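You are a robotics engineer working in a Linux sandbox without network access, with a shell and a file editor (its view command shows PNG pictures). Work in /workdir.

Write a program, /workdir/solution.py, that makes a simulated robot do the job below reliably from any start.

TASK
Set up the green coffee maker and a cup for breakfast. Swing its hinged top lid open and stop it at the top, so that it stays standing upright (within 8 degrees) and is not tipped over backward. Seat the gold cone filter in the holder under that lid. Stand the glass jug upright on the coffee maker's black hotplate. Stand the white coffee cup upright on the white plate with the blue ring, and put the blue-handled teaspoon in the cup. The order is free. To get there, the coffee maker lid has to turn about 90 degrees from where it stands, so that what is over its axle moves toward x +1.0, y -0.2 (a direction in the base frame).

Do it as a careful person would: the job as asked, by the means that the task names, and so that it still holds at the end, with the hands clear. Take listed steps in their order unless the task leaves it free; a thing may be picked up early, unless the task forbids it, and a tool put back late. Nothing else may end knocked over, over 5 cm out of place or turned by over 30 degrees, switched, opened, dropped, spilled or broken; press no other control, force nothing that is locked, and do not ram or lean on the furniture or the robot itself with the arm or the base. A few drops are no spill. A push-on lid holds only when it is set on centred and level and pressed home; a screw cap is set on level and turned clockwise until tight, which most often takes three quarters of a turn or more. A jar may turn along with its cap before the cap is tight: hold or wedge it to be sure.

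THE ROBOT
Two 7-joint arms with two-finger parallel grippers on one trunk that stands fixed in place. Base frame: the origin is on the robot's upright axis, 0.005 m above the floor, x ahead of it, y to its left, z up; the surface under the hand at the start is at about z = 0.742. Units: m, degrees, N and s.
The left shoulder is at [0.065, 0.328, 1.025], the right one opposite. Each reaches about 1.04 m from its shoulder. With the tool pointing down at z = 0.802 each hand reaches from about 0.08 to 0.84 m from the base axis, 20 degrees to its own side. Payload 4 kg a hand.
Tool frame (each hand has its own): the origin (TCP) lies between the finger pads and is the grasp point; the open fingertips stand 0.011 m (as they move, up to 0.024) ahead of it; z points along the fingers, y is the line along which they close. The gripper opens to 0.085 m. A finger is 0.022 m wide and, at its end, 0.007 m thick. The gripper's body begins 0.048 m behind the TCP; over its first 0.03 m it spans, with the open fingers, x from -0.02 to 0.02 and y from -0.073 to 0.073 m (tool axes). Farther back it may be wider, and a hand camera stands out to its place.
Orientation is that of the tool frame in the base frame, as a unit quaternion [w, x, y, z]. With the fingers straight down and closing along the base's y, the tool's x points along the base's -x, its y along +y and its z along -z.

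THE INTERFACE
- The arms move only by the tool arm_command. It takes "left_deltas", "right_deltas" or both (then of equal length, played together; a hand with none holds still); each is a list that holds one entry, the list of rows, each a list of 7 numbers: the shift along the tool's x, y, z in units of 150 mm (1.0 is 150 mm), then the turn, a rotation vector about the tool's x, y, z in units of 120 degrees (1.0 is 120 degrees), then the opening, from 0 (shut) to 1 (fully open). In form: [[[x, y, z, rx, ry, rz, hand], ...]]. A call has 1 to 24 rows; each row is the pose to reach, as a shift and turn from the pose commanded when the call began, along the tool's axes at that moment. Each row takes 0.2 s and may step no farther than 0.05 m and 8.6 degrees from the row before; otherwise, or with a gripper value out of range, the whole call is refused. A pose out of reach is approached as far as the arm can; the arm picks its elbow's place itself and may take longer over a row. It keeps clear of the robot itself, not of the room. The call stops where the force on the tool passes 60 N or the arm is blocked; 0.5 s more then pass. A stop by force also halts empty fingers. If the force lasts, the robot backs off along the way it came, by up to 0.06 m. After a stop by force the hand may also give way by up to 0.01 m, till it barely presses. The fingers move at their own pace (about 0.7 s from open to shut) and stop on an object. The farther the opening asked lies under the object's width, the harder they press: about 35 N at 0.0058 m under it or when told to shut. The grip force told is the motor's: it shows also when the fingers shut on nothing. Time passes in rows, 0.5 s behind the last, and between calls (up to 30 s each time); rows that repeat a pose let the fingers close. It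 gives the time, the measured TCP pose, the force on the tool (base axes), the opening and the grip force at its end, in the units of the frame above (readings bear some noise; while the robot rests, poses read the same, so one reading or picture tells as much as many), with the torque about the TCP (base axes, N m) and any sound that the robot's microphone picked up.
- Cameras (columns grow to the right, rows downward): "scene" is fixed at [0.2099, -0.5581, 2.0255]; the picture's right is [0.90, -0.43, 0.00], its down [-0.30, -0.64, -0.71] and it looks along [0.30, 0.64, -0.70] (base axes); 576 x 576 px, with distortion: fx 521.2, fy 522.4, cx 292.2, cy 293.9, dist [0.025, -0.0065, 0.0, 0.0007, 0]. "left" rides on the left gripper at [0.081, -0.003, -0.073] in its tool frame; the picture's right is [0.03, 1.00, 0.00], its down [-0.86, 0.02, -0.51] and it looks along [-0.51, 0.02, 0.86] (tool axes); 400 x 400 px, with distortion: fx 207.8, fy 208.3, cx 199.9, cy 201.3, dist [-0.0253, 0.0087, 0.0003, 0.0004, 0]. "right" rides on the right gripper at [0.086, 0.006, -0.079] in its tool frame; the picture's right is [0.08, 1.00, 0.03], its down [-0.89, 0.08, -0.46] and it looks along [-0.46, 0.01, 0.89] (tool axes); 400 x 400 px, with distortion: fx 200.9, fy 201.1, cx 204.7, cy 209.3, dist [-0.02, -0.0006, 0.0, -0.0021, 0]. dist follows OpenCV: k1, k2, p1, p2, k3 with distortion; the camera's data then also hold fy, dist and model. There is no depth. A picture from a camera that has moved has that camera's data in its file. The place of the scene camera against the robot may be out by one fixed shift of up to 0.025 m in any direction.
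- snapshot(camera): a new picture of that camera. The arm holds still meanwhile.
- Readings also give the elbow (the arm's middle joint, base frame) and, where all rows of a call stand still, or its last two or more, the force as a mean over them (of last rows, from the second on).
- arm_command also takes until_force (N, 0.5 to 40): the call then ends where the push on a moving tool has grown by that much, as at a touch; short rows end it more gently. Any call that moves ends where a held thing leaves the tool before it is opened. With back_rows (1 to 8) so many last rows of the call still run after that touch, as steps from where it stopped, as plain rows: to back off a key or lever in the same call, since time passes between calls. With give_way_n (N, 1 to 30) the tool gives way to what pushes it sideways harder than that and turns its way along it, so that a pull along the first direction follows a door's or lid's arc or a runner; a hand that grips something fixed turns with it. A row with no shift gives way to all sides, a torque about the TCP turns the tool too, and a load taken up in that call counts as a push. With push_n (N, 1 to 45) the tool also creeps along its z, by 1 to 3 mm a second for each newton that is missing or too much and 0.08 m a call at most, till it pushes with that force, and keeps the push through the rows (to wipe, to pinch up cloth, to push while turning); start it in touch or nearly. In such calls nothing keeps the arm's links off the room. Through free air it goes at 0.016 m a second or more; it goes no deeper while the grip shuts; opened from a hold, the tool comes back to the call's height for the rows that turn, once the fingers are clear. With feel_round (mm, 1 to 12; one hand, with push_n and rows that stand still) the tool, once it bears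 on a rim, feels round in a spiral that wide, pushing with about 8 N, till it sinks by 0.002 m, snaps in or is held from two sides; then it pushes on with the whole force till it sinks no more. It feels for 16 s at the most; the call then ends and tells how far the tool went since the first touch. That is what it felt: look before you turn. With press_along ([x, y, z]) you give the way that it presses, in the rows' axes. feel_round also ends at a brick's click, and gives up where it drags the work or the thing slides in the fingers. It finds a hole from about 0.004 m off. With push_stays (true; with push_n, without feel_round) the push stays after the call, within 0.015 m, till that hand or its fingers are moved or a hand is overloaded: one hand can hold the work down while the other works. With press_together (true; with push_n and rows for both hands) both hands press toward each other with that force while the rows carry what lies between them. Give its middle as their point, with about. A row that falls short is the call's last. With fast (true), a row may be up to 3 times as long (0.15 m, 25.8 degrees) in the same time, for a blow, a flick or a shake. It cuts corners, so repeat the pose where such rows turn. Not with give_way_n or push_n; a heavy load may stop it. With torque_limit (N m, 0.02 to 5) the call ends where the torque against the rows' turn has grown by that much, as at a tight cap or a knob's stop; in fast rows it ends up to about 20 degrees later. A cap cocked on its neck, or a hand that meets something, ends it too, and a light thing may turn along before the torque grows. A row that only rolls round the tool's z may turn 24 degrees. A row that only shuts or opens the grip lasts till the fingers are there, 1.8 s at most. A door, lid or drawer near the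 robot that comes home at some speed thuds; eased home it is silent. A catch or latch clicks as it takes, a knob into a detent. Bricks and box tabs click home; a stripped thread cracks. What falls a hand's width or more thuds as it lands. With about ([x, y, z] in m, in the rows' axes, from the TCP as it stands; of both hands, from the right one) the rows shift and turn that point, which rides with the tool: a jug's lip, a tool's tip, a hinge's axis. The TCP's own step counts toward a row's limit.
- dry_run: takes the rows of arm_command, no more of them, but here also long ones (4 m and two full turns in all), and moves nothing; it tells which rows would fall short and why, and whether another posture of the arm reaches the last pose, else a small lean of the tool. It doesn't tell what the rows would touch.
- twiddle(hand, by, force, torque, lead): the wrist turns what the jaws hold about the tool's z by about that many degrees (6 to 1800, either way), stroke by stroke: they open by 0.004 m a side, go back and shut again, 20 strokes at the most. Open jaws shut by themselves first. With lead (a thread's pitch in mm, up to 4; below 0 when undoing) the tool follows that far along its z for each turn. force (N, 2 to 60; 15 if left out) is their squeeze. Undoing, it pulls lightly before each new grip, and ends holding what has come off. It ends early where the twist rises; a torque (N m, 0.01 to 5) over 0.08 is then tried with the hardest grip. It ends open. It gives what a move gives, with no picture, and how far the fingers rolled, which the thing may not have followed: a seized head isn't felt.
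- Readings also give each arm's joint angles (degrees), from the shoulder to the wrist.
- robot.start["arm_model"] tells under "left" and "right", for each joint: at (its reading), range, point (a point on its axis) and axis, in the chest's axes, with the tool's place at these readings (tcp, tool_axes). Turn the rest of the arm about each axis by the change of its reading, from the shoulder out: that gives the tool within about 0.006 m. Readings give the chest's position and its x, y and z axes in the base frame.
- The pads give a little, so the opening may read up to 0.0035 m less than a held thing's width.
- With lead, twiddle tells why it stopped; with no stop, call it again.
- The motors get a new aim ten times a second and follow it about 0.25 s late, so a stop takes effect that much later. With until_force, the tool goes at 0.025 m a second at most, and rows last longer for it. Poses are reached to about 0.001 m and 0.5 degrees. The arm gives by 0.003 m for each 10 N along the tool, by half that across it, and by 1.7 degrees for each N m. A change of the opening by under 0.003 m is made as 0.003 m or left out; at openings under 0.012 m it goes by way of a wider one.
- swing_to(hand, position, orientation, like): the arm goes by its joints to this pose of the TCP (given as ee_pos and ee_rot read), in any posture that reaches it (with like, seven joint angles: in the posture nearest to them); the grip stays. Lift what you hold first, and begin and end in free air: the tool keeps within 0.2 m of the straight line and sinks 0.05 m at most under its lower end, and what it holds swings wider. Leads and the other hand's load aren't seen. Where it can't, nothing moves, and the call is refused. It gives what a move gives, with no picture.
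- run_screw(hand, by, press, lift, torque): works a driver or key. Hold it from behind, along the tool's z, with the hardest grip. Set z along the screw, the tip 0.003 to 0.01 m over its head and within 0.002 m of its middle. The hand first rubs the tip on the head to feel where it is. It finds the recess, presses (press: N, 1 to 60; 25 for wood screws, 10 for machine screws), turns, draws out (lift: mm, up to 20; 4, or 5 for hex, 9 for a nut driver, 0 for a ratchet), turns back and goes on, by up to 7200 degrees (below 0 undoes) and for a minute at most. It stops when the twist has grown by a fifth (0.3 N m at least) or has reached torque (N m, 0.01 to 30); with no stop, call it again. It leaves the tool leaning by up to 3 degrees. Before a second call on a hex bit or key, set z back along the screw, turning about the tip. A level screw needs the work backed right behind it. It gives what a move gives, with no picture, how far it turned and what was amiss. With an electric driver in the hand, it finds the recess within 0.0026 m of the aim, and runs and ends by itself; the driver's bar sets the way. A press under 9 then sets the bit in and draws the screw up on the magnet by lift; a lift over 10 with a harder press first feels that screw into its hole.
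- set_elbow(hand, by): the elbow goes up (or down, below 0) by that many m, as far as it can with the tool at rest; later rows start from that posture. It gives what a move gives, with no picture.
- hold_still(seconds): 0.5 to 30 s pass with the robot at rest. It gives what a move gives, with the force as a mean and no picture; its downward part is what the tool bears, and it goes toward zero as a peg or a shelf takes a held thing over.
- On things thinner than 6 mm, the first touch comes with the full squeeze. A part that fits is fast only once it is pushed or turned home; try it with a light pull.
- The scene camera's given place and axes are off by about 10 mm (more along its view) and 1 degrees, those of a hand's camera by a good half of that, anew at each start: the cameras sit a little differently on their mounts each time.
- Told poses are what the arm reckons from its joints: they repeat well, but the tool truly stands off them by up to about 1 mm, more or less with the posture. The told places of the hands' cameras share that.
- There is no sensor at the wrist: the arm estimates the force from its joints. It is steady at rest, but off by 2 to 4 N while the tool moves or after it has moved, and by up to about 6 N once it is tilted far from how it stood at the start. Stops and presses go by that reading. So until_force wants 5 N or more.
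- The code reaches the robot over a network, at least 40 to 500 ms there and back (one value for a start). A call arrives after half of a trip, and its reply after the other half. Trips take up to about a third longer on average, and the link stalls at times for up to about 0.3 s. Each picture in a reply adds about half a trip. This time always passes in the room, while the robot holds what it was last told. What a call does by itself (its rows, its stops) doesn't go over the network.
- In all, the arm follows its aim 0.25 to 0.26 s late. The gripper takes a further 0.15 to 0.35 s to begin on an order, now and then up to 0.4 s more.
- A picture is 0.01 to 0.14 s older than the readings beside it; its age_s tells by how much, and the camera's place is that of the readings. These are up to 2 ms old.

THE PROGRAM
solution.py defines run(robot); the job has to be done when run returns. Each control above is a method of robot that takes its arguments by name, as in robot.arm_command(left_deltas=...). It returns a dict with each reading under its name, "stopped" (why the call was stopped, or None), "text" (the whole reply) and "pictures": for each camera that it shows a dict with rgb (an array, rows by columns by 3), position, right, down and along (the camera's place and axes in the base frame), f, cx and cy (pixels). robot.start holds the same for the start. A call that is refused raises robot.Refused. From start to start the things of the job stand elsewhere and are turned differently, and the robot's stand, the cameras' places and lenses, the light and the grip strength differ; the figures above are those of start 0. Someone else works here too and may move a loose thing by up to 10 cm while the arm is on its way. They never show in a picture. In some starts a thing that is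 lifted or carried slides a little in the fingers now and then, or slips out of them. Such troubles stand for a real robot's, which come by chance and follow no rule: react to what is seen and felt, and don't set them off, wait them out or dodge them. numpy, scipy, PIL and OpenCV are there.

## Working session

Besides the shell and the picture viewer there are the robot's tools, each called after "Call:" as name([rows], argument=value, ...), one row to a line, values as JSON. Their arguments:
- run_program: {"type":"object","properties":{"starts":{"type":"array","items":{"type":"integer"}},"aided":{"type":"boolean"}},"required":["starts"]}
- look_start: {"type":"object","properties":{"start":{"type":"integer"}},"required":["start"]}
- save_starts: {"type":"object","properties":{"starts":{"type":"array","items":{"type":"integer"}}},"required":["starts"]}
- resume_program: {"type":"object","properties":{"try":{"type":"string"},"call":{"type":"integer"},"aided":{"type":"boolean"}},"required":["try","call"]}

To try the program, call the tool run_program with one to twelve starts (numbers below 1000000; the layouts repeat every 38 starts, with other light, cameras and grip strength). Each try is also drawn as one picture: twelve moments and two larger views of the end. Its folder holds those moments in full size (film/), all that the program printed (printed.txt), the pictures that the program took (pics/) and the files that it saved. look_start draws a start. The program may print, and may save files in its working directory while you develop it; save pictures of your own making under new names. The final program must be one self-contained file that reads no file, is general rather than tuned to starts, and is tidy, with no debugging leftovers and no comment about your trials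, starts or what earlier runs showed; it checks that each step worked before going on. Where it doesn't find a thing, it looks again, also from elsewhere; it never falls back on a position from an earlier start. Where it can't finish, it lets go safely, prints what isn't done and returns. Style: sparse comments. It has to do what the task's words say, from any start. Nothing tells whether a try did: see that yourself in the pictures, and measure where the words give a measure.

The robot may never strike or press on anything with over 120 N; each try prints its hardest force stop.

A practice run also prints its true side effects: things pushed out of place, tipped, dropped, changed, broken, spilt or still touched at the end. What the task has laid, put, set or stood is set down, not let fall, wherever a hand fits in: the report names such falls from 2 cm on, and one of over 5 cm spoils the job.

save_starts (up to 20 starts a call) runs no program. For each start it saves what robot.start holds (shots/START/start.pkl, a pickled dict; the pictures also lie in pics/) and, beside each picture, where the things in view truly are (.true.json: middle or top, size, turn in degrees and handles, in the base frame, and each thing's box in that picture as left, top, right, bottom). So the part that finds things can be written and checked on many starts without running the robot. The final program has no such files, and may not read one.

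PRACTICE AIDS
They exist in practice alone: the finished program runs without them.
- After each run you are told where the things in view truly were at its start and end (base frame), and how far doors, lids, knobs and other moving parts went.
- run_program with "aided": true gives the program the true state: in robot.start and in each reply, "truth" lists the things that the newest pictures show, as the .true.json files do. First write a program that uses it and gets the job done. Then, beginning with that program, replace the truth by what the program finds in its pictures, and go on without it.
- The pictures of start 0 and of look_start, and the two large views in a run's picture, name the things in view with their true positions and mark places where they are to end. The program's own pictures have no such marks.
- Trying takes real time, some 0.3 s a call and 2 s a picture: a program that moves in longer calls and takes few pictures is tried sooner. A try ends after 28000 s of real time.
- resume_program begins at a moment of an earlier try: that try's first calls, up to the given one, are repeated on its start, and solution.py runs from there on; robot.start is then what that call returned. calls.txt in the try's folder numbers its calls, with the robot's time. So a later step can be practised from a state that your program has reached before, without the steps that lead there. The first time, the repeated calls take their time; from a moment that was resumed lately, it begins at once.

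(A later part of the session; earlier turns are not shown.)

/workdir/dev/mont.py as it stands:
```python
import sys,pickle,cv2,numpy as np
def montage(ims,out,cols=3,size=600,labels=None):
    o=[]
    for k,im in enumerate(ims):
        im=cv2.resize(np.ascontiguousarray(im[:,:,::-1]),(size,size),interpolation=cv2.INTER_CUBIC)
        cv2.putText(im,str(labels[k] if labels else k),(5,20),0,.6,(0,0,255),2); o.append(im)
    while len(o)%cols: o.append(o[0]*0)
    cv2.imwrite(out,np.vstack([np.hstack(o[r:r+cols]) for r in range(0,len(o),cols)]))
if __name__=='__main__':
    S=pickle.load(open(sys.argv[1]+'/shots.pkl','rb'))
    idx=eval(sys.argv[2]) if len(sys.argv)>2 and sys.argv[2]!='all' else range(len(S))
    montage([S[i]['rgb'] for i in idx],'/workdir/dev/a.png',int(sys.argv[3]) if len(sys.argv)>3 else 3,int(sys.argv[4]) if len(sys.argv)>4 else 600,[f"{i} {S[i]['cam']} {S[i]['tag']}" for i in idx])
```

```bash
cd /workdir/dev && cat src/d_things.py src/e1_looks.py src/e2_find.py
```

```text
# ---------------------------------------------------------------- shapes of the things
# Each thing's frame has its origin under its middle (the maker's: under the hotplate) and z up.
# x points to the maker's back, to a handle, along the filter's bar, or to the spoon's bowl.

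HOTPLATE_HEIGHT, HOTPLATE_RADIUS = 0.03, 0.058
HOLDER_TOP = 0.305
HINGE = np.array([0.181, 0.0, 0.312])
COLLAR_TOP, COLLAR_BOTTOM, COLLAR_RADIUS = 0.136, 0.109, 0.051
JUG_GRIP = np.array([0.079, 0.0, 0.127])
FILTER_RIM, FILTER_RADIUS, FILTER_BAR = 0.086, 0.059, 0.104
CUP_HEIGHT = 1.705  # in radii


def standing(place, yaw=0.0, **more):
    return Thing(pose=(np.asarray(place, float), turn(UP, yaw)), **more)


def yaw_of(pose):
    return bearing(pose[1][:, 0])


def tilt_of(pose):
    return float(np.degrees(np.arccos(np.clip(pose[1][2, 2], -1, 1))))


def lid_pose(maker, angle):
    return compose(maker.pose, (HINGE, turn([0, 1, 0], angle)))


def solids_of(name, thing):
    """The thing's solids; the part that the fingers take is listed under the thing's name and 'grip'."""
    pose = thing.pose
    if name == "maker":
        lid = lid_pose(thing, thing.lid)
        return {"base": box(pose, (-0.09, -0.08, 0), (0.185, 0.08, HOTPLATE_HEIGHT)),
                "column": box(pose, (0.066, -0.078, 0), (0.185, 0.078, HOLDER_TOP)),
                "holder": cone(pose, 0.189, 0.265, 0.061, 0.074),
                "rim": ring(pose, 0.294, 0.071, 0.012),
                "lid": box(lid, (-0.2, -0.083, -0.007), (0.005, 0.083, 0.011)),
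                "lid front": cone(compose(lid, (HINGE * [-1, 0, 0], np.eye(3))), -0.007, 0.011, 0.088, 0.088),
                "tab": box(lid, (-0.279, -0.027, -0.005), (-0.25, 0.027, 0.005)),
                "wall": box(pose, (0.27, -2, -1), (1, 2, 2)),
                "hood": box(pose, (-0.24, 0.23, 0.68), (1, 1, 2)),
                "shelf": box(pose, (0.02, -2, 0.57), (1, -0.4, 2)),
                "tap": box(pose, (0.05, -0.85, 0), (1, -0.52, 0.17))}
    if name == "jug":
        return {"body": cone(pose, 0, 0.137, 0.066, 0.051), "grip": box(pose, (0.05, -0.011, 0.04), (0.112, 0.011, 0.14))}
    if name == "filter":
        return {"body": cone(pose, 0, 0.065, 0.028, 0.054), "rim": ring(pose, 0.079, 0.054, 0.01),
                "grip": box(pose, (-0.06, -0.004, 0.08), (0.06, 0.004, 0.108))}
    if name == "cup":
        r = thing.radius
        return {"grip": cone(pose, 0, CUP_HEIGHT * r, r, r), "handle": box(pose, (r, -0.004, 0.3 * r), (1.95 * r, 0.004, 1.6 * r))}
    if name == "spoon":
        half = thing.length / 2
        return {"grip": box(pose, (-half, -0.014, 0), (half, 0.014, 0.009))}
    return {"body": cone(pose, 0, thing.height, thing.radius, thing.radius)}


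def balls_of(name, thing):
    """Balls that cover a carried thing, in its frame."""
    if name == "spoon":
        return np.array([(x * thing.length, 0, 0.004, 0.01) for x in np.linspace(-0.45, 0.42, 7)])
    if name == "cup":
        r = thing.radius
        rings, extra = [(0.4 * r, 0.3 * r, 0.3 * r), (0.7 * r, 0.9 * r, 0.35 * r), (0.7 * r, 1.4 * r, 0.35 * r)], [(1.5 * r, 0, r, 0.5 * r)]
    elif name == "jug":
        rings, extra = [(0.05, 0.012, 0.012), (0.042, 0.045, 0.02), (0.036, 0.085, 0.02), (0.04, 0.125, 0.012)], [(0.099, 0, 0.06, 0.015)]
    else:
        rings, extra = [(0.02, 0.008, 0.008), (0.028, 0.042, 0.016), (0.054, 0.082, 0.009)], []
    return np.array([(*(heading(a)[:2] * ring), z, ball) for ring, z, ball in rings for a in range(0, 360, 30)] + extra)


# ---------------------------------------------------------------- looks of the things
# A look is a list of convex pieces: (corners, paint, paint from behind, layer). Pieces of layer 0
# hide what is behind them; those of other layers lie flat and are painted first, in their order.

AIR, GREEN, GOLD, WHITE, BLUE, DARK, SHADE, STEEL, PINK, HOLE = range(10)
BALL = np.array([unit(v) for v in itertools.product((-1, -0.4, 0.4, 1), repeat=3) if max(map(abs, v)) == 1])


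def circle(radius, z, count=32):
    return heading(np.arange(count) * 360 / count) * radius + UP * z


def piece(corners, paint, layer=0):
    return np.vstack(corners), paint, paint, layer


def lathe(profile, outside, inside):
    rings = [circle(r, z, 24) for r, z in profile]
    return [(np.array([low[k - 1], low[k], high[k], high[k - 1]]), outside, inside, 0)
            for low, high in zip(rings, rings[1:]) for k in range(24)]


def tube(points, radius, paint):
    return [piece([a + BALL * radius, b + BALL * radius], paint) for a, b in zip(points, points[1:])]


def block(low, high, rounding):
    spans = [np.linspace(a + rounding, b - rounding, int((b - a) / 0.04) + 2) for a, b in zip(low, high)]
    corners = itertools.product(*[(span[0], span[-1]) for span in spans])
    return [list(itertools.product(*spans))] + [corner + BALL * rounding for corner in corners]


def side_view(points):
    return np.insert(np.array(points, float), 1, 0, axis=1)


def look(*pieces):
    corners, outside, inside, layers = zip(*pieces)
    counts = [len(c) for c in corners]
    return Thing(corners=np.vstack(corners), ends=np.cumsum(counts), owner=np.repeat(np.arange(len(pieces)), counts),
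                 middles=np.array([c.mean(0) for c in corners]), outside=outside, inside=inside, layers=np.array(layers))


JUG_HANDLE = side_view([(0.061, 0.125), (0.075, 0.129), (0.089, 0.123), (0.097, 0.106), (0.098, 0.085), (0.097, 0.065), (0.097, 0.046)])
CUP_HANDLE = side_view([(0.037, 0.046), (0.044, 0.047), (0.051, 0.046), (0.058, 0.036), (0.053, 0.022), (0.033, 0.017)])
FILTER_HANDLE = side_view([(-0.057, 0.09), (-0.043, 0.098), (-0.03, 0.1055), (-0.018, 0.1055),
                           (0.018, 0.1055), (0.03, 0.1055), (0.043, 0.098), (0.057, 0.09)])
LOOKS = {
    "maker": look(piece(block((-0.076, -0.08, 0.002), (0.18, 0.08, 0.029), 0.011), GREEN, 1), piece([circle(0.055, 0.032)], DARK, 2),
                  piece(block((0.07, -0.075, 0.02), (0.162, 0.075, HOLDER_TOP), 0.008), GREEN),
                  *lathe([(0.062, 0.19), (0.073, 0.253), (0.082, HOLDER_TOP)], GREEN, GREEN)),
    "lid": look(piece([circle(0.082, z) - HINGE for z in (0.307, 0.318)] + block((-0.18, -0.079, -0.004), (-0.004, 0.079, 0.009), 0.006), GREEN),
                piece(block((-0.278, -0.025, -0.004), (-0.26, 0.025, 0.004), 0.002), GREEN)),
    "jug": look(*lathe([(0.05, 0.11), (0.052, 0.1365), (0.049, 0.1365)], GREEN, GREEN), *tube(JUG_HANDLE, 0.012, GREEN)),
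    "filter": look(*lathe([(0.001, 0), (0.025, 0), (0.05, 0.07), (0.057, 0.091)], GOLD, GOLD),
                   *lathe([(0.062, 0.086), (0.0625, 0.0895), (0.057, 0.091)], DARK, DARK), *tube(FILTER_HANDLE, 0.0037, DARK)),
    "cup": look(*lathe([(0.001, 0), (0.018, 0), (0.0275, 0.016), (0.031, 0.03), (0.033, 0.0435)], WHITE, SHADE),
                *lathe([(0.033, 0.0435), (0.033, 0.0465)], BLUE, SHADE),
                *lathe([(0.033, 0.0465), (0.035, 0.056), (0.0305, 0.057)], WHITE, SHADE), *tube(CUP_HANDLE, 0.0042, WHITE)),
    "plate": look(piece([circle(0.092, 0.0205), circle(0.092, 0.0185), circle(0.05, 0)], WHITE, 1),
                  piece([circle(0.086, 0.019)], BLUE, 2), piece([circle(0.0795, 0.0178)], WHITE, 3)),
    "spoon": look(piece(block((-0.069, -0.0065, 0.0005), (-0.001, 0.0065, 0.006), 0.002), BLUE),
                  piece([circle(1, 0.008) * [0.0215, 0.0147, 1] + [0.047, 0, 0], circle(0.007, 0) + [0.048, 0, 0]], STEEL)),
    "roll": look(piece([circle(0.052, 0), circle(0.052, 0.215)], WHITE)),
    "bottle": look(piece([circle(0.033, 0), circle(0.033, 0.11), circle(0.01, 0.192)], BLUE)),
}


def sketch(view, name, thing, origin, zoom, shape):
    """The number (from 1) of the piece seen at each pixel, and the pieces' paints and distances."""
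    model, (p, R) = LOOKS[name], thing.pose
    pixels = (view.project(p + thing.size * model.corners @ R.T) - origin) * zoom
    distances = view.depth(p + thing.size * model.middles @ R.T)
    outlines = np.split(np.round(pixels * 8).astype(np.int32), model.ends[:-1])
    numbers, paints = np.zeros(shape, np.uint8), np.zeros(len(outlines) + 1, np.uint8)
    for k in np.lexsort((-distances, model.layers, model.layers == 0)):
        if distances[k] > 0.03:
            cv2.fillConvexPoly(numbers, cv2.convexHull(outlines[k]), int(k + 1), shift=3)
            paints[k + 1] = model.outside[k] if cv2.contourArea(outlines[k][:4], True) < 0 else model.inside[k]
    return numbers, paints, np.append(9.0, np.where(model.layers, 9.0, distances))


# ---------------------------------------------------------------- finding the things
# Freedoms of a fit, in the thing's frame: shifts 0 to 2, turns 3 to 5, size 6.

LEVEL, SIZED, FREE, PITCHING, HINGED = [0, 1, 5], [0, 1, 5, 6], [0, 1, 2, 3, 4, 5], [0, 1, 2, 4, 5], [4]


def ramp(x, low, high):
    return np.clip((x - low) / (high - low), 0, 1)


def paint_maps(view):
    """For each paint, how much of each pixel it covers; the map of AIR holds the shading."""
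    if view.maps is None:
        r, g, b = cv2.split((np.log(blur(view.rgb, 0.7) + 8) - view.camera.tint).astype(np.float32))
        light, warm, lime = (r + g + b) / 3, r - b, g - (r + b) / 2

        def cover(colour, least):
            amount = np.maximum(colour, 0) * np.exp(light)
            return amount / np.maximum(cv2.dilate(amount, np.ones((5, 5))), least * np.exp(light))

        green = ramp(lime - 0.22 * warm, 0.02, 0.07) * ramp(warm, 0.95, 0.7)
        gold = ramp(warm, 0.3, 0.7) * ramp(lime, 0.03, 0.1) * (1 - green)
        pale = ramp(warm, 0.02, 0.13) * ramp(warm, 0.8, 0.55) * (1 - green)
        view.maps = {AIR: 2 * light + 3 * lime, GREEN: cover(green * (lime - 0.15 * warm), 0.1), GOLD: cover(gold * (warm - 0.2), 0.6),
                     WHITE: pale * ramp(light, 0, 0.8), BLUE: ramp(warm, -0.05, -0.3), STEEL: pale * ramp(light, -0.4, 0.2),
                     DARK: pale * ramp(light, 0.3, -0.2), HOLE: ramp(warm, 0.1, 0.3) * ramp(light, 0.4, -0.1) * (1 - green),
                     PINK: ramp(lime, -0.1, -0.25) * ramp(warm, 0.1, 0.3)}
    return view.maps


def backdrop(view, things):
    """Paint and distance of the known things at each pixel."""
    painted, distance = np.zeros_like(view.clear), np.full(view.clear.shape, 9.0, np.float32)
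    for name, thing in things.items():
        numbers, paints, distances = sketch(view, name, thing, 0, 1, painted.shape)
        nearer = (numbers > 0) & (distances[numbers] <= distance)
        painted[nearer], distance[nearer] = paints[numbers[nearer]], distances[numbers[nearer]]
    return Thing(view=view, painted=painted, distance=cv2.erode(distance * view.clear, np.ones((5, 5)), borderValue=0))


def outline(ground, name, thing):
    """Visible edge points of a thing: pixels, outward normals, depths and the paints on both sides."""
    view, model = ground.view, LOOKS[name]
    corners = thing.pose[0] + thing.size * model.corners @ thing.pose[1].T
    pixels, last = view.project(corners), np.array(view.clear.shape[::-1]) - 1
    low, high = np.clip(pixels.min(0), 0, last) - 4, np.clip(pixels.max(0), 0, last) + 4
    zoom = float(np.clip(300 / (high - low).max(), 1.5, 5))
    numbers, paints, _ = sketch(view, name, thing, low, zoom, ((high - low) * zoom).astype(int)[::-1])
    spots, tangents = [np.zeros((0, 2), int)], [np.zeros((0, 2))]
    for paint in set(paints) - {AIR}:
        for line in cv2.findContours((paints[numbers] == paint).astype(np.uint8), cv2.RETR_LIST, cv2.CHAIN_APPROX_NONE)[0]:
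            if len(line) > 8 * zoom:
                spots.append(line[::int(2.5 * zoom), 0])
                tangents.append((np.roll(line, -5, 0) - np.roll(line, 5, 0))[::int(2.5 * zoom), 0])
    spots, normals = np.vstack(spots), np.vstack(tangents)[:, ::-1] * [-1, 1]
    normals /= np.linalg.norm(normals, axis=1, keepdims=True) + 1e-9
    own = pick(numbers, spots)
    inner, outer = paints[own], paints[pick(numbers, spots + 2.5 * normals)]
    spots = spots / zoom + low
    nearest = cKDTree(np.column_stack([pixels, 1e4 * model.owner])).query(np.column_stack([spots, 1e4 * (own - 1.0)]))[1]
    depths = view.depth(corners)[nearest]
    keep = (outer < inner) & (depths > 0.04) & (pick(ground.distance, spots) > depths)
    outer = np.where(outer == AIR, pick(ground.painted, spots + 2 * normals), outer)
    return [part[keep] for part in (spots, normals, depths, inner, outer)]


def pick(image, pixels):
    x, y = np.round(pixels).astype(int).T
    return image[np.clip(y, 0, image.shape[0] - 1), np.clip(x, 0, image.shape[1] - 1)]


def edge_matches(ground, name, thing, reach):
    """Rows of: how far off the picture's edge lies, how distinct it is, and how each freedom moves the outline."""
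    view, (p, R) = ground.view, thing.pose
    spots, normals, depths, inner, outer = outline(ground, name, thing)
    if len(spots) < 6:
        return np.zeros((0, 9))
    play = 0.8 + 0.001 * view.focal[0] / np.median(depths)
    steps = np.arange(-int(2 * reach * play) - 2, int(2 * reach * play) + 3) / 2
    lines = (spots[:, None] + normals[:, None] * steps[:, None]).astype(np.float32)
    drops = np.zeros((len(spots), len(steps) - 4))
    for paint, image in paint_maps(view).items():
        profile = cv2.remap(image, lines, None, cv2.INTER_LINEAR, borderMode=cv2.BORDER_REPLICATE)
        drop = profile[:, :-4] - profile[:, 4:]
        if paint == AIR:
            drops += np.tanh(np.abs(drop)) * 0.7 * (inner == outer)[:, None]
        else:
            drops += drop * (1.0 * (inner == paint) - (outer == paint))[:, None]
    rows = np.arange(len(spots))
    best = (drops / (1 + (steps[2:-2] / (reach * play)) ** 2))[:, 1:-1].argmax(1) + 1
    offsets = steps[best + 2] + np.clip(peak_offset(*(drops[rows, best + k] for k in (-1, 0, 1))), -1, 1) / 2
    arms = view.place + view.rays(spots) * depths[:, None] - p
    motions = [*R.T, *(np.cross(axis, arms) for axis in R.T), arms]
    slopes = [((view.project(p + arms + 1e-4 * motion) - view.project(p + arms)) * normals).sum(1) / 1e-4 for motion in motions]
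    return np.column_stack([offsets / play, ramp(drops[rows, best], 0.08, 0.3), np.transpose(slopes) / play])


def fit(name, thing, grounds, freedoms, reaches=(4, 3, 2)):
    """The thing moved onto the pictures' edges; its support is the share of its outline that they bear out."""
    thing = Thing(pose=thing.pose, size=thing.size)
    damping = np.diag(np.array([0.004] * 3 + [0.08] * 3 + [0.02])[freedoms] ** -2)
    for reach in (*reaches, 2):
        found = [edge_matches(ground, name, thing, reach) for ground in grounds]
        rows = np.vstack(found)
        slopes, change = rows[:, 2:][:, freedoms], np.zeros(7)
        for scale in (reach, reach / 2, reach / 3, reach / 4):
            weighted = slopes.T * rows[:, 1] / (1 + ((rows[:, 0] - rows[:, 2:] @ change) / scale) ** 2)
            change[freedoms] = np.linalg.solve(weighted @ slopes + damping, weighted @ rows[:, 0])
        thing.pose = compose(thing.pose, (change[:3], cv2.Rodrigues(change[3:6])[0]))
        thing.size *= 1 + change[6]
    hits = [(part[:, 1] * ramp(np.abs(part[:, 0] - part[:, 2:] @ change), 1.2, 0.6)).sum() for part in found]
    thing.seen = len(rows)
    thing.support = sum(hits) / (len(rows) + 5)
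    thing.per_view = [(round(h / (len(part) + 5), 2), len(part)) for h, part in zip(hits, found)]  # DEV
    return thing


def marks(points, paint, weight):
    return [(np.array(point, float), paint, weight / len(points)) for point in points]


# Points of each thing with the paint that they show (or, weighted below zero, do not show).
MARKS = {
    "maker": marks([(u, v, z) for u, z in ((-0.065, 0.02), (0.17, 0.02), (0.17, 0.3)) for v in (-0.07, 0.07)], GREEN, 0.4)
    + marks([*circle(0.068, 0.03, 8), *circle(0.055, 0.195, 8), *circle(0.074, 0.3, 8)], GREEN, 0.6) + marks(circle(0.047, 0.03, 8), GREEN, -0.4),
    "plate": marks([*circle(0.07, 0.018, 16), *circle(0.04, 0.01, 6)], WHITE, 1) + marks(circle(0.105, 0.02, 16), WHITE, -0.7),
    "jug": marks([*circle(0.05, 0.116, 16), *circle(0.05, 0.13, 16)], GREEN, 1) + marks(circle(0.025, 0.123, 6), GREEN, -0.3),
    "filter": marks([*circle(0.045, 0.075, 12), *circle(0.02, 0.008, 6)], GOLD, 1),
    "cup": marks([*circle(0.028, 0.052, 10), *circle(0.02, 0.015, 6)], STEEL, 0.5) + marks(circle(0.031, 0.054, 10), WHITE, 0.5)
    + marks([*circle(0.046, 0.05, 12), *circle(0.04, 0.005, 12)], STEEL, -0.6),
    "spoon": marks(side_view([(x, 0.005) for x in np.linspace(-0.063, -0.005, 8)]), BLUE, 0.75)
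    + marks(side_view([(0.038, 0.005), (0.048, 0.005), (0.058, 0.005)]), STEEL, 0.25)
    + marks([(x, y, 0.005) for x in (-0.055, -0.035, -0.015) for y in (-0.016, 0.016)], BLUE, -0.6),
    "roll": marks(circle(0.037, 0.215, 10), WHITE, 0.5) + marks(circle(0.008, 0.215, 4), HOLE, 0.5),
    "bottle": marks([(0, 0, 0.185)], PINK, 1),
}
# Of round things: points on what sticks out, the paint that tells it, and the corners (radius, height) they rest on.
ROUND = {
    "jug": (JUG_HANDLE[1:], GREEN, 1, [(0.052, 0), (0.062, 0.03), (0.05, 0.136)]),
    "filter": (FILTER_HANDLE[1:-1], GOLD, -1, [(0.026, 0), (0.061, 0.088), (0.02, 0.108)]),
    "cup": (CUP_HANDLE[1:-1], WHITE, 1, [(0.019, 0), (0.0315, 0.028), (0.034, 0.057)]),
}
STEP = 0.005


def likely_places(name, size, grounds, grid, allowed, stances):
    """The best-scoring place for each stance (height, axes), best first."""
    weights = []
    for ground in grounds:
        hidden = cv2.dilate((ground.painted != AIR).astype(np.float32), np.ones((3, 3)))
        weights.append({paint: 1 - hidden * np.where(cv2.dilate(1.0 * np.isin(ground.painted, ALIKE.get(paint, paint)), np.ones((3, 3))), 1, 1 - image)
                        for paint, image in paint_maps(ground.view).items() if any(paint == mark[1] for mark in MARKS[name])})

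    @functools.cache
    def evidence(paint, storey):
        total = np.zeros((*grid.shape[:2], 2))
        for ground, weight in zip(grounds, weights):
            image = np.dstack([paint_maps(ground.view)[paint] * weight[paint], weight[paint]]).astype(np.float32)
            seen, clear = ground.view.sample(grid + UP * storey * STEP, image)
            total += seen * clear[..., None]
        return np.pad(total[..., 0] / (total[..., 1] + 0.5), 60)

    found = []
    for height, R in stances:
        score = np.zeros(grid.shape[:2])
        for point, paint, weight in MARKS[name]:
            column, row, storey = np.round((size * R @ point + UP * height) / STEP).astype(int) + [60, 60, 0]
            score += weight * evidence(paint, storey)[row:row + grid.shape[0], column:column + grid.shape[1]]
        _, best, _, (column, row) = cv2.minMaxLoc(score * allowed)
        found.append(Thing(pose=(grid[row, column] + UP * height, R), size=size, score=best))
    return sorted(found, key=lambda thing: -thing.score)


ALIKE = {STEEL: (WHITE, SHADE, STEEL), WHITE: (WHITE, SHADE, STEEL)}


def spun(name, thing, grounds):
    """A round thing turned about its axis to where the pictures show its handle."""
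    points, paint, sign, _ = ROUND[name]
    turns = np.array([thing.pose[1] @ turn(UP, angle) for angle in range(0, 360, 2)])
    places = thing.pose[0] + thing.size * np.einsum("aij,kj->aki", turns, points)
    ridge, side = np.zeros(len(turns)), 7 if name == "filter" else 9
    for ground in grounds:
        view = ground.view
        seen = view.sample(places, ground.distance)[0] > view.depth(places)
        shown = sign * view.sample(places, paint_maps(view)[paint])[0]
        beside = np.maximum(np.roll(shown, side, 0), np.roll(shown, -side, 0))
        ridge += ((np.maximum(shown - beside, 0) + 0.3 * (shown - shown.mean(0))) * seen).sum(1)
    return Thing(pose=(thing.pose[0], turns[ridge.argmax()]), size=thing.size)


def stances_of(name, size, tilts):
    if name in ("maker", "spoon"):
        return [(0.0, turn(UP, yaw)) for yaw in (range(-40, 41, 4) if name == "maker" else range(0, 360, 6))]
    stances = [(0.0, np.eye(3))]
    for tilt in tilts:
        height = size * max(r * np.sin(np.radians(tilt)) - z * np.cos(np.radians(tilt)) for r, z in ROUND[name][3])
        stances += [(height, turn(UP, azimuth) @ turn([0, 1, 0], tilt)) for azimuth in range(0, 360, 15)]
    return stances


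def search(name, size, grounds, grid, allowed, tilts=()):
    """The best-supported of the likely places, standing upright or tipped by one of the tilts."""
    candidates = []
    for place in likely_places(name, size, grounds, grid, allowed, stances_of(name, size, tilts)):
        if len(candidates) < 5 and all(differs(place.pose, other.pose, 0.02, 25) for other in candidates):
            candidates.append(place)
    if name in ("roll", "bottle"):
        return Thing(**vars(candidates[0]), support=candidates[0].score, seen=99)
    found = []
    for place in candidates:
        if place.score > 0.7 * candidates[0].score or not found:
            freedoms = SIZED if name == "plate" else FREE if tilts else LEVEL
            thing = fit(name, spun(name, place, grounds) if name in ROUND else place, grounds, freedoms, (6, 4, 3))
            found.append(fit(name, spun(name, thing, grounds), grounds, freedoms) if name in ROUND else thing)
            found[-1].score = place.score
    return max(found, key=lambda thing: thing.support)
```

```bash
cd /workdir/dev && cat src/f_body.py src/g_plans.py
```

```text
# ---------------------------------------------------------------- moving the robot

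class Body:
    def __init__(self, robot):
        self.robot, self.reading = robot, robot.start
        chest = np.array(robot.start["chest position"])
        self.arms = {h: Arm(robot.start["arm_model"][h], chest, robot.start["chest axes"]) for h in HANDS}
        self.opening = {h: self.width(h) for h in HANDS}
        self.mounts = {name: np.zeros(6) for name in (*HANDS, "scene")}

    def pose(self, hand):
        w, x, y, z = self.reading[hand + "_ee_rot"]
        return np.array(self.reading[hand + "_ee_pos"], float), Rot.from_quat([x, y, z, w]).as_matrix()

    def joints(self, hand):
        return np.radians(self.reading[hand + "_joint angles"])

    def width(self, hand):
        return float(self.reading[hand + "_grip_width"])

    def balls(self, hand, q=None):
        pose, joints, _ = self.arms[hand].forward(self.joints(hand) if q is None else q)
        return np.vstack([placed(hand_balls(self.width(hand)), pose), link_balls(joints)])

    def view(self, camera, reply=None):
        picture = (reply or self.robot.snapshot(camera=camera))["pictures"][camera]
        if camera == "scene":
            return View(picture, camera, self.mounts[camera])
        return View(picture, camera, self.mounts[camera], self.pose(camera), self.width(camera))

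    def send(self, hand, steps, **guard):
        opening = float(np.clip(self.opening[hand] / FULL_OPEN, 0, 1))
        rows = [[*map(float, step), opening] for step in steps]
        self.reading = self.robot.arm_command(**{hand + "_deltas": [rows]}, **guard)
        return self.reading["stopped"]

    def move(self, hand, poses, step=0.03, degrees=7, **guard):
        """Straight through the poses; returns why it stopped short, or None."""
        path = between(self.pose(hand), poses, step, degrees)
        for first in range(0, len(path), 24):
            p0, R0 = self.pose(hand)
            if first and np.linalg.norm(p0 - path[first - 1][0]) > 0.012:
                return "fell short"
            steps = [[*(R0.T @ (p - p0) / 0.15), *(np.degrees(rotvec(R0.T @ R)) / 120)] for p, R in path[first:first + 24]]
            stopped = self.send(hand, steps, **guard)
            if stopped:
                return stopped
        return "fell short" if np.linalg.norm(self.pose(hand)[0] - path[-1][0]) > 0.012 else None

    def grip(self, hand, opening):
        self.opening[hand] = opening
        self.send(hand, np.zeros((4, 6)))
        return self.width(hand)

    def swing(self, hand, goal):
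        """By the joints to a posture, in pieces short enough to keep to the checked way."""
        arm, start = self.arms[hand], self.joints(hand)
        count = int(np.abs(goal - start).max() / 0.9) + 1
        for piece in range(count):
            postures = [start + (goal - start) * (piece + t) / count for t in (0.25, 0.5, 0.75, 1)]
            poses = [arm.forward(q)[0] for q in postures]
            x, y, z, w = Rot.from_matrix(poses[-1][1]).as_quat().tolist()
            try:
                self.reading = self.robot.swing_to(hand=hand, position=poses[-1][0].tolist(), orientation=[w, x, y, z],
                                                   like=np.degrees(postures[-1]).tolist())
                stopped = self.reading["stopped"]
            except self.robot.Refused:
                print('REFUSED', np.degrees(self.joints(hand)).round(), np.degrees(postures[-1]).round())  # DEV
                stopped = self.move(hand, poses, 0.04, 8)
            if stopped or (piece < count - 1 and np.abs(self.joints(hand) - postures[-1]).max() > 0.7):
                return False
        return True


class Planner:
    """Checks ways against the arm's limits and everything known to be in the room."""

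    def __init__(self, body, things):
        self.body, self.things = body, things
        self.level = 0.9

    def solids(self, hand, skip=()):
        origin = (np.zeros(3), np.eye(3))
        other = HANDS[hand == "left"]
        found = [cloud(self.body.balls(other)[PADS:] + [0, 0, 0, 0.03]),
                 box(origin, (-0.1, -0.06, 0), (0.03, 0.06, 2)), box(origin, (-0.15, -0.13, 1.43), (0.11, 0.13, 2))]
        for name, thing in self.things.items():
            found += [solid for part, solid in solids_of(name, thing).items() if name not in skip and (name, part) not in skip]
        return found

    def hand_room(self, hand, poses, width, solids):
        balls = np.array([placed(hand_balls(width), pose) for pose in poses])
        trunk = cone((self.body.arms[hand].points[1], np.eye(3)), -0.3, 0.07, 0.085, 0.085)
        above = (balls[:, PADS:, 2] - balls[:, PADS:, 3]).min() - self.level
        return min(above, clearance(balls.reshape(-1, 4), solids + [trunk]))

    def track(self, hand, q, poses, solids):
        """The last posture of a straight way through the poses, if the arm's links pass."""
        arm = self.body.arms[hand]
        postures = arm.follow(q, poses)
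        if postures is None:
            return None
        balls = np.vstack([link_balls(arm.forward(q)[1]) for q in postures[::-2]])
        free = clearance(balls, solids) > 0.004 and (balls[:, 2] - balls[:, 3]).min() > self.level + 0.01
        return postures[-1] if free else None

    def entry(self, hand, poses, solids):
        """A posture at the first pose from which the arm can follow the others."""
        for q in self.body.arms[hand].postures(poses[0], self.body.joints(hand)):
            if self.track(hand, q, poses[1:], solids) is not None:
                return q
        return None

    def swing_room(self, hand, a, b, solids):
        """Least room on a swing, where less is asked for close to its ends."""
        arm, width = self.body.arms[hand], self.body.width(hand)
        count = int(np.abs(b - a).max() / 0.05) + 2
        states = [arm.forward(a + (b - a) * t) for t in np.linspace(0, 1, count)]
        tips = np.array([state[0][0] for state in states])
        wanted = np.minimum(0.02, 0.2 * np.minimum(*(np.linalg.norm(tips - tips[k], axis=1) for k in (0, -1))))
        balls = np.array([np.vstack([placed(hand_balls(width), pose), link_balls(joints)]) for pose, joints, _ in states])
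        balls[..., 3] += wanted[:, None]
        balls = balls.reshape(-1, 4)
        own = self.hand_room(hand, [state[0] for state in states], width, [])
        return min(own, clearance(balls, solids), (balls[:, 2] - balls[:, 3]).min() - self.level)

    def way(self, hand, goal):
        """Postures to swing through to the goal."""
        arm, start, solids = self.body.arms[hand], self.body.joints(hand), self.solids(hand)
        least = min(0.0, *(self.swing_room(hand, q, q, solids) - 0.001 for q in (start, goal)))
        if self.swing_room(hand, start, goal, solids) >= least:
            return [goal]
        random = np.random.default_rng(0)
        middles = [(start + goal) / 2 + random.normal(0, spread, 7) for spread in np.linspace(0.15, 1.0, 400)]
        for middle in middles:
            legs = (middle, middle), (start, middle), (middle, goal)
            if arm.slack(middle) > 5 and all(self.swing_room(hand, a, b, solids) >= (0.03 if a is b else least) for a, b in legs):
                return [middle, goal]
        raise Failed(f"no free way for the {hand} arm")

    def travel(self, hand, goal):
        for _ in range(3):
            if np.abs(self.body.joints(hand) - goal).max() < 0.02:
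                return
            if all(self.body.swing(hand, q) for q in self.way(hand, goal)):
                return
        raise Failed(f"the {hand} arm does not get through")

    def go(self, hand, pose):
        """Takes the hand to the pose if there is room for it; tells whether there was."""
        solids = self.solids(hand)
        if self.hand_room(hand, [pose], self.body.width(hand), solids) < 0.012:
            return False
        q = self.entry(hand, [pose], solids)
        if q is not None:
            self.travel(hand, q)
        return q is not None

    def carry(self, name, hands, grips, routes, touches=()):
        """The best way to take a thing and lead it along a route.

        grips: (cost, tool pose in the thing's frame, opening); routes: (cost, the thing's poses).
        """
        thing, options = self.things[name], []
        load = balls_of(name, thing)
        for hand in hands:
            arm = self.body.arms[hand]
            at_pick, on_way = self.solids(hand, [(name, "grip")]), self.solids(hand, [name])
            for_load = self.solids(hand, [name, *touches])
            least = min(0.004, clearance(placed(load, thing.pose), for_load) - 0.002)
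            open_routes = [(cost, route) for cost, route in routes if least < clearance(
                np.vstack([placed(load, pose) for pose in between(thing.pose, route, 0.02, 12)]), for_load)]
            for grip_cost, grip, opening in grips:
                take = compose(thing.pose, grip)
                reach = [backed(take, d) for d in (HOVER, HOVER / 2, 0)]
                room = self.hand_room(hand, reach, opening, at_pick) if all(map(arm.may_reach, reach)) else -1
                if room < 0.002:
                    continue
                for route_cost, route in open_routes:
                    poses = [compose(pose, grip) for pose in route]
                    poses = [reach[0], take, *poses, backed(poses[-1], HOVER)]
                    if all(map(arm.may_reach, poses)):
                        options.append(Thing(cost=grip_cost + route_cost + 300 * max(0.0, 0.014 - room), hand=hand, grip=grip,
                                             opening=opening, route=route, poses=poses, solids=on_way, room=room))
        for option in sorted(options, key=lambda o: o.cost)[:400]:
            path = between(option.poses[2], option.poses[3:], 0.025, 10)
            if self.hand_room(option.hand, path, option.opening, option.solids) > min(0.008, option.room):
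                option.posture = self.entry(option.hand, option.poses, option.solids)
                if option.posture is not None:
                    return option
        return None


HOVER = 0.065


# ---------------------------------------------------------------- grips and routes

def pinch(point, azimuth, lean, width, depth=0.018, roll=0):
    """The tool pose whose fingertips, shut to that width, end so far past the point."""
    R = tool_frame(azimuth, lean, roll)
    return np.asarray(point, float) + R[:, 2] * (depth - fingertip(width)), R


def in_maker(maker, u, v, z):
    return maker.pose[0] + maker.pose[1] @ [u, v, z]


def jug_grips():
    return [(abs(lean - 68) / 15, pinch(JUG_GRIP, 180, lean, 0.02), 0.05) for lean in (68, 60, 76)]


def jug_routes(things):
    """Up to just over the hotplate's height, then in under the holder with the handle outward."""
    maker, (p, R) = things["maker"], things["jug"].pose
    z = HOTPLATE_HEIGHT + 0.011
    routes = []
    for handle, side in itertools.product(range(105, 256, 15), (135, 155, 180)):
        end = maker.pose[1] @ turn(UP, handle)
        gate = in_maker(maker, *heading(side)[:2] * 0.145, z)
        route = [(at(p, gate[2]), R), (gate, end), (in_maker(maker, -0.001, 0, z), end), (in_maker(maker, -0.001, 0, HOTPLATE_HEIGHT), end)]
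        routes.append((abs(handle - 150) / 60 + abs(side - 150) / 60 + np.linalg.norm(rotvec(R.T @ end)) / 2, route))
    return routes


def filter_grips():
    return [(abs(lean - 52) / 15, pinch(UP * FILTER_BAR, azimuth, lean, 0.007, 0.015), 0.04)
            for azimuth in (0, 180) for lean in (52, 60, 44, 66)]


def filter_routes(things):
    """Up beside the maker, over the holder and down into it."""
    maker, (p, R) = things["maker"], things["filter"].pose
    over = in_maker(maker, 0, 0, HOLDER_TOP + 0.018)
    beside = over + 0.165 * unit(at(p - over, 0))
    routes = []
    for yaw, swing in itertools.product(range(0, 360, 15), (0, -15, 15)):
        end = turn(UP, yaw)
        high = end @ turn([0, 1, 0], swing)
        route = [(p + UP * 0.03, R), (at(p, p[2] + 0.13), R), (beside, high), (over, high), (over - UP * 0.07, end), (in_maker(maker, 0, 0, 0.2), end)]
        routes.append((abs(swing) / 8 + np.linalg.norm(rotvec(R.T @ end)) / 2, route))
    return routes


def turning_grips(name):
    """Grips from above, with which the wrist can turn a thing where it stands."""
    point, width, opening = (JUG_GRIP + [-0.004, 0, 0.002], 0.02, 0.05) if name == "jug" else (UP * FILTER_BAR, 0.007, 0.04)
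    leans = (0, 15, 30, 45) if name == "jug" else (0, -20, 20)
    return [(abs(lean - 15) / 60, pinch(point, 180, lean, width, 0.014, roll), opening) for lean in leans for roll in (0, 180)]


def turning_routes(thing, goals):
    """goals: (cost, place, yaw)."""
    p, yaw = thing.pose[0], yaw_of(thing.pose)
    routes = []
    for cost, place, goal in goals:
        short = wrap(goal - yaw)
        for angle in (short, short - np.copysign(360, short)):
            if abs(angle) < 230:
                route = [(p + (place - p) * t + UP * 0.012, turn(UP, yaw + angle * t)) for t in (0, 1 / 3, 2 / 3, 1)]
                routes.append((cost + abs(angle) / 180, route + [(place, route[-1][1])]))
    return routes


def cup_grips(cup):
    r = cup.radius
    return [(abs(lean - 25) / 30 + roll / 180, pinch(UP * 1.2 * r, azimuth, lean, 2 * r, 0.012, roll), FULL_OPEN)
            for azimuth in range(0, 360, 15) for lean, roll in ((25, 0), (10, 0), (40, 0), (55, 0), (5, 180), (20, 180))]


def cup_routes(things):
    maker, plate, (p, R) = things["maker"], things["plate"], things["cup"].pose
    goal, z = plate.pose[0], plate.pose[0][2] + plate.height + 0.014
    routes = []
    for angle, detour in itertools.product(range(-120, 121, 30), (0, 0.05, 0.1)):
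        middle = (p + goal) / 2
        middle = middle + detour * unit(at(middle - maker.pose[0], 0))
        end = turn(UP, yaw_of((p, R)) + angle)
        route = [(at(p, z), R), (at(middle, z), turn(UP, angle / 2) @ R), (at(goal, z), end), (goal + UP * 0.3 * plate.height, end)]
        routes.append((abs(angle) / 120 + detour * 5, route))
    return routes


def spoon_grips(spoon):
    grips = []
    for along, lean, roll, side in itertools.product((-0.28, -0.2, -0.36), (20, 10, 30, 0, -12), (0, 180), (0, -12, 12)):
        R = turn([1, 0, 0], side) @ tool_frame(0, lean, roll)
        lowest = 0.011 * abs(R[2, 0]) + 0.016 * abs(R[2, 1])
        tip = np.array([along * spoon.length + 0.007 * np.sign(lean), 0, lowest + 0.001])
        grips.append((abs(along + 0.28) * 8 + abs(lean - 18) / 20 + abs(side) / 5, (tip - R[:, 2] * fingertip(0.008), R), 0.032))
    return grips


def spoon_routes(things):
    """Bowl first and steeply down into the cup, then over till the handle is near the rim."""
    spoon, cup = things["spoon"], things["cup"]
    (p, R), floor, r = spoon.pose, cup.pose[0], cup.radius

    def by_tip(tip, azimuth, slope):
        axes = turn(UP, azimuth) @ turn([0, 1, 0], slope)
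        return tip - axes @ [spoon.length / 2, 0, 0.004], axes

    routes = []
    for azimuth, detour in itertools.product(range(0, 360, 15), (0, 0.07)):
        above = floor + UP * (CUP_HEIGHT * r + 0.015)
        ahead = heading(azimuth) * r
        middle = at((p + floor) / 2, above[2] + 0.02)
        middle = middle + detour * unit(at(middle - things["maker"].pose[0], 0))
        angle = wrap(azimuth - yaw_of(spoon.pose))
        route = [(p + UP * 0.03, R), (middle, turn(UP, angle / 2) @ R @ turn([0, 1, 0], 20)), by_tip(above, azimuth, 65),
                 by_tip(floor + 0.2 * ahead + UP * 0.7 * r, azimuth, 65), by_tip(floor + 0.3 * ahead + UP * 0.21 * r, azimuth, 55)]
        routes.append((abs(angle) / 120 + detour * 5, route))
    return routes


def lid_push(maker, angles, azimuth, leans):
    """Poses of the shut fingers with the upper edge of their tips under the lid's front."""
    poses = []
    for angle in angles:
        R = maker.pose[1] @ tool_frame(azimuth, np.interp(angle, [0, 90], leans))
        touch = compose(lid_pose(maker, angle), (np.array([-0.269, 0, -0.004]), np.eye(3)))[0]
        poses.append((touch - R @ [0.011, 0.006 * np.clip(azimuth / 5, -1, 1), fingertip(0)], R))
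    return poses
```

```bash
cd /workdir/dev && cat e4.py lib.py t5.py
```

```text
import pickle, builtins
LOG = open('log.txt', 'w')
def print(*a):
    builtins.print(*a, file=LOG, flush=True)
    if a and a[0] in ('LOST', 'MOVED', 'no plan', 'no view', 'REFUSED'): builtins.print(*a)
REST = {"left": (np.array([0.30, 0.36, 1.25]), tool_frame(-35, 55)), "right": (np.array([0.33, -0.36, 1.25]), tool_frame(40, 55))}

class Job:
    def __init__(s, robot):
        s.body = Body(robot); s.things = {}; s.planner = Planner(s.body, s.things); s.shots = []; s.truth = {}
        for c in ('left', 'right', 'scene'): s.snap(c, 'start', robot.start)
    def snap(s, cam, tag, reply=None):
        reply = reply or s.body.robot.snapshot(camera=cam)
        v = s.body.view(cam, reply); v.tag = tag
        s.truth.update({t['name']: t for t in reply['truth']}); v.truth = dict(s.truth)
        s.things.update(things_from_truth(s.truth)); s.planner.level = s.things['maker'].pose[0][2]
        v.hands = {h: (s.body.pose(h), s.body.width(h)) for h in HANDS}
        s.shots.append(dict(vars(v), rgb=v.rgb.astype(np.uint8), cam=cam))
    def say(s, h, tag, r=None):
        b = s.body
        print(f"  {b.reading['time']} {tag} {h} p{np.round(b.pose(h)[0],4)} F{b.reading[h+'_ft_force']} w{b.width(h)} g{b.reading[h+'_gripper_force']} {r} {[v for k,v in b.reading.items() if 'sound' in k or 'heard' in k]}")
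    def tell(s, name):
        k = {'jug':'coffee jug','filter':'coffee filter','cup':'coffee cup','spoon':'teaspoon'}[name]
        print('     ', {a: b for a, b in s.truth[k].items() if a in ('centre','yaw','tilt','foot_top_z')})
    def survey(s):
        P = s.planner
        for h in HANDS: P.go(h, REST[h]); s.say(h, 'rest')
        for c in ('left', 'right', 'scene'): s.snap(c, 'survey')
        for h, p, az, lean in (('left', (-.21, .16, .26), -80, 30), ('left', (-.22, .19, .27), -50, 70), ('right', (-.1, -.32, .27), 75, 30), ('right', (-.04, -.25, .27), 10, 35), ('right', (-.12, -.3, .27), 25, 68)):
            if P.go(h, (in_maker(s.things['maker'], *p), tool_frame(az, lean))): s.snap(h, 'survey')
            else: print('no view', h, p)
            if lean > 60: P.go(h, REST[h])
    def shift(s, name, grips, routes, touches, land, hands=HANDS):
        b, P = s.body, s.planner
        for _ in range(3):
            o = P.carry(name, hands, grips(), routes(), touches)
            if o is None: print('no plan', name); return False
            h = o.hand; other = HANDS[h == 'left']
            P.go(other, REST[other])
            print(name, h, round(o.cost, 1), round(o.room, 3), np.degrees(o.posture).round())
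            b.grip(h, o.opening); P.travel(h, o.posture); s.say(h, 'hover', np.degrees(b.joints(h) - o.posture).round())
            was = s.things[name].pose[0]
            s.snap(h, 'hover ' + name)
            if apart(was, s.things[name].pose[0]) < .003: break
            print('MOVED', name, was, s.things[name].pose[0])
        s.say(h, 'reach', b.move(h, [o.poses[1]], 0.01))
        b.grip(h, 0); s.say(h, 'shut')
        w0 = b.width(h)
        for tag, poses, kw in (('lift', o.poses[2:3], dict(step=.01)), ('over', o.poses[3:land], dict(step=.02)), ('near', o.poses[land:-2], dict(step=.005, until_force=8)), ('down', [shifted(o.poses[-2], -UP * (.03 if name == 'filter' else 0 if name == 'spoon' else .002))], dict(step=.003, until_force=6))):
            if not poses: continue
            s.say(h, tag, b.move(h, poses, **kw))
            lost = b.width(h) < w0 * .5 or w0 < .003
            if tag in ('lift', 'over', 'down') or lost: s.snap(h, tag + ' ' + name); s.tell(name)
            if tag == 'over' or lost: s.snap(other, tag + ' ' + name)
            if lost:
                s.snap('scene', 'lost'); s.tell(name)
                b.grip(h, o.opening); b.move(h, [backed(b.pose(h), HOVER)], 0.015); s.snap(h, 'lost'); s.survey(); s.tell(name); print('LOST', name, tag, s.things[name].tilt)
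                s.again = getattr(s, 'again', 0) + 1
                return s.shift(name, grips, routes, touches, land, hands) if s.things[name].tilt < 10 and s.again < 4 else True
        b.grip(h, o.opening); s.say(h, 'open')
        s.say(h, 'back', b.move(h, [backed(b.pose(h), HOVER)], 0.015)); s.snap(h, 'left ' + name); s.tell(name)
        P.go(h, REST[h])
        return True
    def lid(s):
        b, P, m = s.body, s.planner, s.things['maker']
        for h, az, leans in [(h, a * (1 if h == 'right' else -1), l) for l in ((90, 100), (82, 108)) for a in (15, 25, 5) for h in ('right', 'left')]:
            arc = lid_push(m, np.arange(0, 91, 5), az, leans)
            under = shifted(arc[0], -UP * .008)
            poses = [backed(under, .06), under, *arc, backed(arc[-1], .06)]
            q = P.entry(h, poses, P.solids(h))
            if q is not None: break
        print('lid', h, az, leans, np.degrees(q).round()); other = HANDS[h == 'left']
        b.grip(h, 0); P.travel(h, q); s.snap(h, 'hover lid')
        s.say(h, 'under', b.move(h, [under], .01, until_force=8))
        for a, c in ((0, 3), (3, 16), (16, 19)):
            s.say(h, 'arc', b.move(h, arc[a:c], .012)); s.snap(h, 'lid'); print(5 * (c - 1), s.things['maker'].lid)
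        b.move(h, [poses[-1]], .01); s.snap(h, 'left lid'); s.snap(other, 'left lid'); s.snap('scene', 'left lid'); print(s.things['maker'].lid)
        P.go(h, REST[h])

def run(robot):
    j = Job(robot); th = j.things
    try:
        j.survey()
        jug = lambda: j.shift('jug', jug_grips, lambda: jug_routes(th), [('maker', 'base'), ('maker', 'column')], -3)
        if not jug():
            j.shift('jug', lambda: turning_grips('jug'), lambda: turning_routes(th['jug'], [(abs(y - 115) / 40, th['jug'].pose[0], y) for y in (115, 100, 130)]), [], -2)
            jug()
        j.lid()
        j.shift('filter', filter_grips, lambda: filter_routes(th), [('maker', 'holder'), ('maker', 'rim'), ('maker', 'column')], -3)
        j.shift('cup', lambda: cup_grips(th['cup']), lambda: cup_routes(th), ['plate'], -2, ['right'])
        j.shift('spoon', lambda: spoon_grips(th['spoon']), lambda: spoon_routes(th), ['plate', 'cup'], -3, ['right'])
        for c in ('left', 'right', 'scene'): j.snap(c, 'end')
    finally:
        pickle.dump(j.shots, open('shots.pkl', 'wb'))
import glob,pickle
for f in sorted(glob.glob('/workdir/dev/src/*.py')): exec(compile(open(f).read(),f,'exec'))
def from_quat(q): return Rot.from_quat([q[1],q[2],q[3],q[0]]).as_matrix()
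def load_old(run):
    S=pickle.load(open(run+'/shots.pkl','rb')); M={k:np.zeros(6) for k in ('left','right','scene')}
    V=[]
    for s in S:
        c=s['cam']; l=s['last']
        V.append(View(s,c,M[c]) if c=='scene' else View(s,c,M[c],(np.array(l[c+'_ee_pos']),from_quat(l[c+'_ee_rot'])),l[c+'_grip_width']))
    return V
import os,builtins,io,contextlib
def load(run):
    run='/workdir/runs/'+run
    S=pickle.load(open(run+'/shots.pkl','rb')); M={k:Thing(name=k,mount=np.zeros(6),tint=None) for k in ('left','right','scene')}
    V=[]
    for s in S:
        v=View.__new__(View); vars(v).update(s); v.rgb=v.rgb.astype(np.float32); v.camera=M[v.cam]; v.maps=None; V.append(v)
        for h,(pose,w) in v.hands.items():
            if h!=v.cam: v.hide_balls(placed(hand_balls(w),pose))
    f=run+'/cal2.pkl'
    if not os.path.exists(f):
        n=[v.tag in('start','survey') for v in V].index(False)
        z=calibrate(V[:n],.9)
        pickle.dump((M,z),open(f,'wb'))
    m,z=pickle.load(open(f,'rb'))
    for k in M: vars(M[k]).update(vars(m[k]))
    return V,z
RUNS=[os.path.basename(os.path.dirname(f)) for f in sorted(glob.glob('/workdir/runs/0[01][71]_start*/shots.pkl'))]
def true_things(v):
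    t=v.truth; o={}; sc=t['side plate']['size'][0]/.183 if 'side plate' in t else 1
    h=t.get('coffee maker hotplate'); l=t.get('coffee maker lid')
    if h and l:
        o['maker']=standing(np.array(h['top'])-UP*.03,bearing(np.array(l['pivot'])-h['top']),lid=l['now'],size=1)
        o['lid']=Thing(pose=lid_pose(o['maker'],l['now']),size=1)
    for n,k in (('jug','coffee jug'),('filter','coffee filter'),('cup','coffee cup'),('plate','side plate'),('spoon','teaspoon')):
        x=t.get(k)
        if not x or x['tilt']>3: continue
        p=at(x['centre'],x['centre'][2]-x['size'][2]/2); s=x['size']
        if n in('jug','cup'): p=p-heading(x['yaw'])*(s[0]-s[1])/2*(.9 if n=='cup' else 1)
        o[n]=standing(p,x['yaw'],size=sc if n in('cup','plate','spoon') else 1)
    return o
from mont import montage
def show(g,name,t,size=450,reach=3):
    v=g.view; sp,no,de,i,o=outline(g,name,t); m=edge_matches(g,name,t,reach)
    al=v.project(t.pose[0]+t.size*LOOKS[name].corners@t.pose[1].T); lo,hi=np.clip(al.min(0),0,len(v.rgb)),np.clip(al.max(0),0,len(v.rgb)); c=(lo+hi)/2; w=(hi-lo).max()*1.15+12; k=size/w
    im=np.clip(cv2.warpAffine(v.rgb,np.array([[k,0,size/2-k*c[0]],[0,k,size/2-k*c[1]]]),(size,size),flags=cv2.INTER_CUBIC)*1.2,0,255).astype(np.uint8)
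    if len(m):
        play=.8+.001*v.focal[0]/np.median(de)
        for s,n,r in zip(sp,no,m):
            a=((s-c)*k+size/2).astype(int).tolist(); b=((s+n*r[0]*play-c)*k+size/2).astype(int).tolist()
            col=(0,0,255) if r[1]<.4 else (0,255,255) if abs(r[0])<.9 else (255,0,0)
            cv2.circle(im,a,2,col,-1)
            if r[1]>=.4: cv2.line(im,a,b,col,1)
    return im
from lib import *
import sys,time
for r in RUNS[int(sys.argv[1])::2]:
    V,z=load(r); n=[v.tag in('start','survey') for v in V].index(False); W=[v for v in V[:n] if v.camera.tint is not None]
    tt=true_things(W[-1]); th={}; out=[]; T=time.time()
    grid=level_grid((.25,.92),(-.4,.46),z,STEP); allowed=np.ones(grid.shape[:2]); size=1
    for name in ('maker','bottle','roll','plate','jug','filter','cup','spoon'):
        G=[backdrop(v,th) for v in W]; sz=size if name in('cup','spoon') else 1
        c=t=search(name,sz,G,grid,allowed)
        if name in('roll','bottle'):
            th[name]=c; out.append('%s %.2f %s'%(name[0],c.score,np.round((c.pose[0]-th['maker'].pose[0])@th['maker'].pose[1],3)[:2])); continue
        th[name]=t
        if name=='plate': size=t.size
        if name=='maker':
            th['lid']=Thing(pose=lid_pose(t,0),size=1); loc=(grid-t.pose[0])@t.pose[1]; allowed=(np.abs(loc[...,0]+.03)<.29)&(np.abs(loc[...,1]+.06)<.34)
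        e=(t.pose[0]-tt[name].pose[0])*1000
        out.append('%s %.2f/%.2f %.1f,%.1f %.0f'%(name[0].upper(),c.score,t.support,e[0],e[1],(t.size/tt[name].size-1)*1000 if name=='plate' else wrap(yaw_of(t.pose)-yaw_of(tt[name].pose),180 if name=='filter' else 360)))
    print(r[9:],len(W),' | '.join(out),'%.0fs'%(time.time()-T),flush=True)
```

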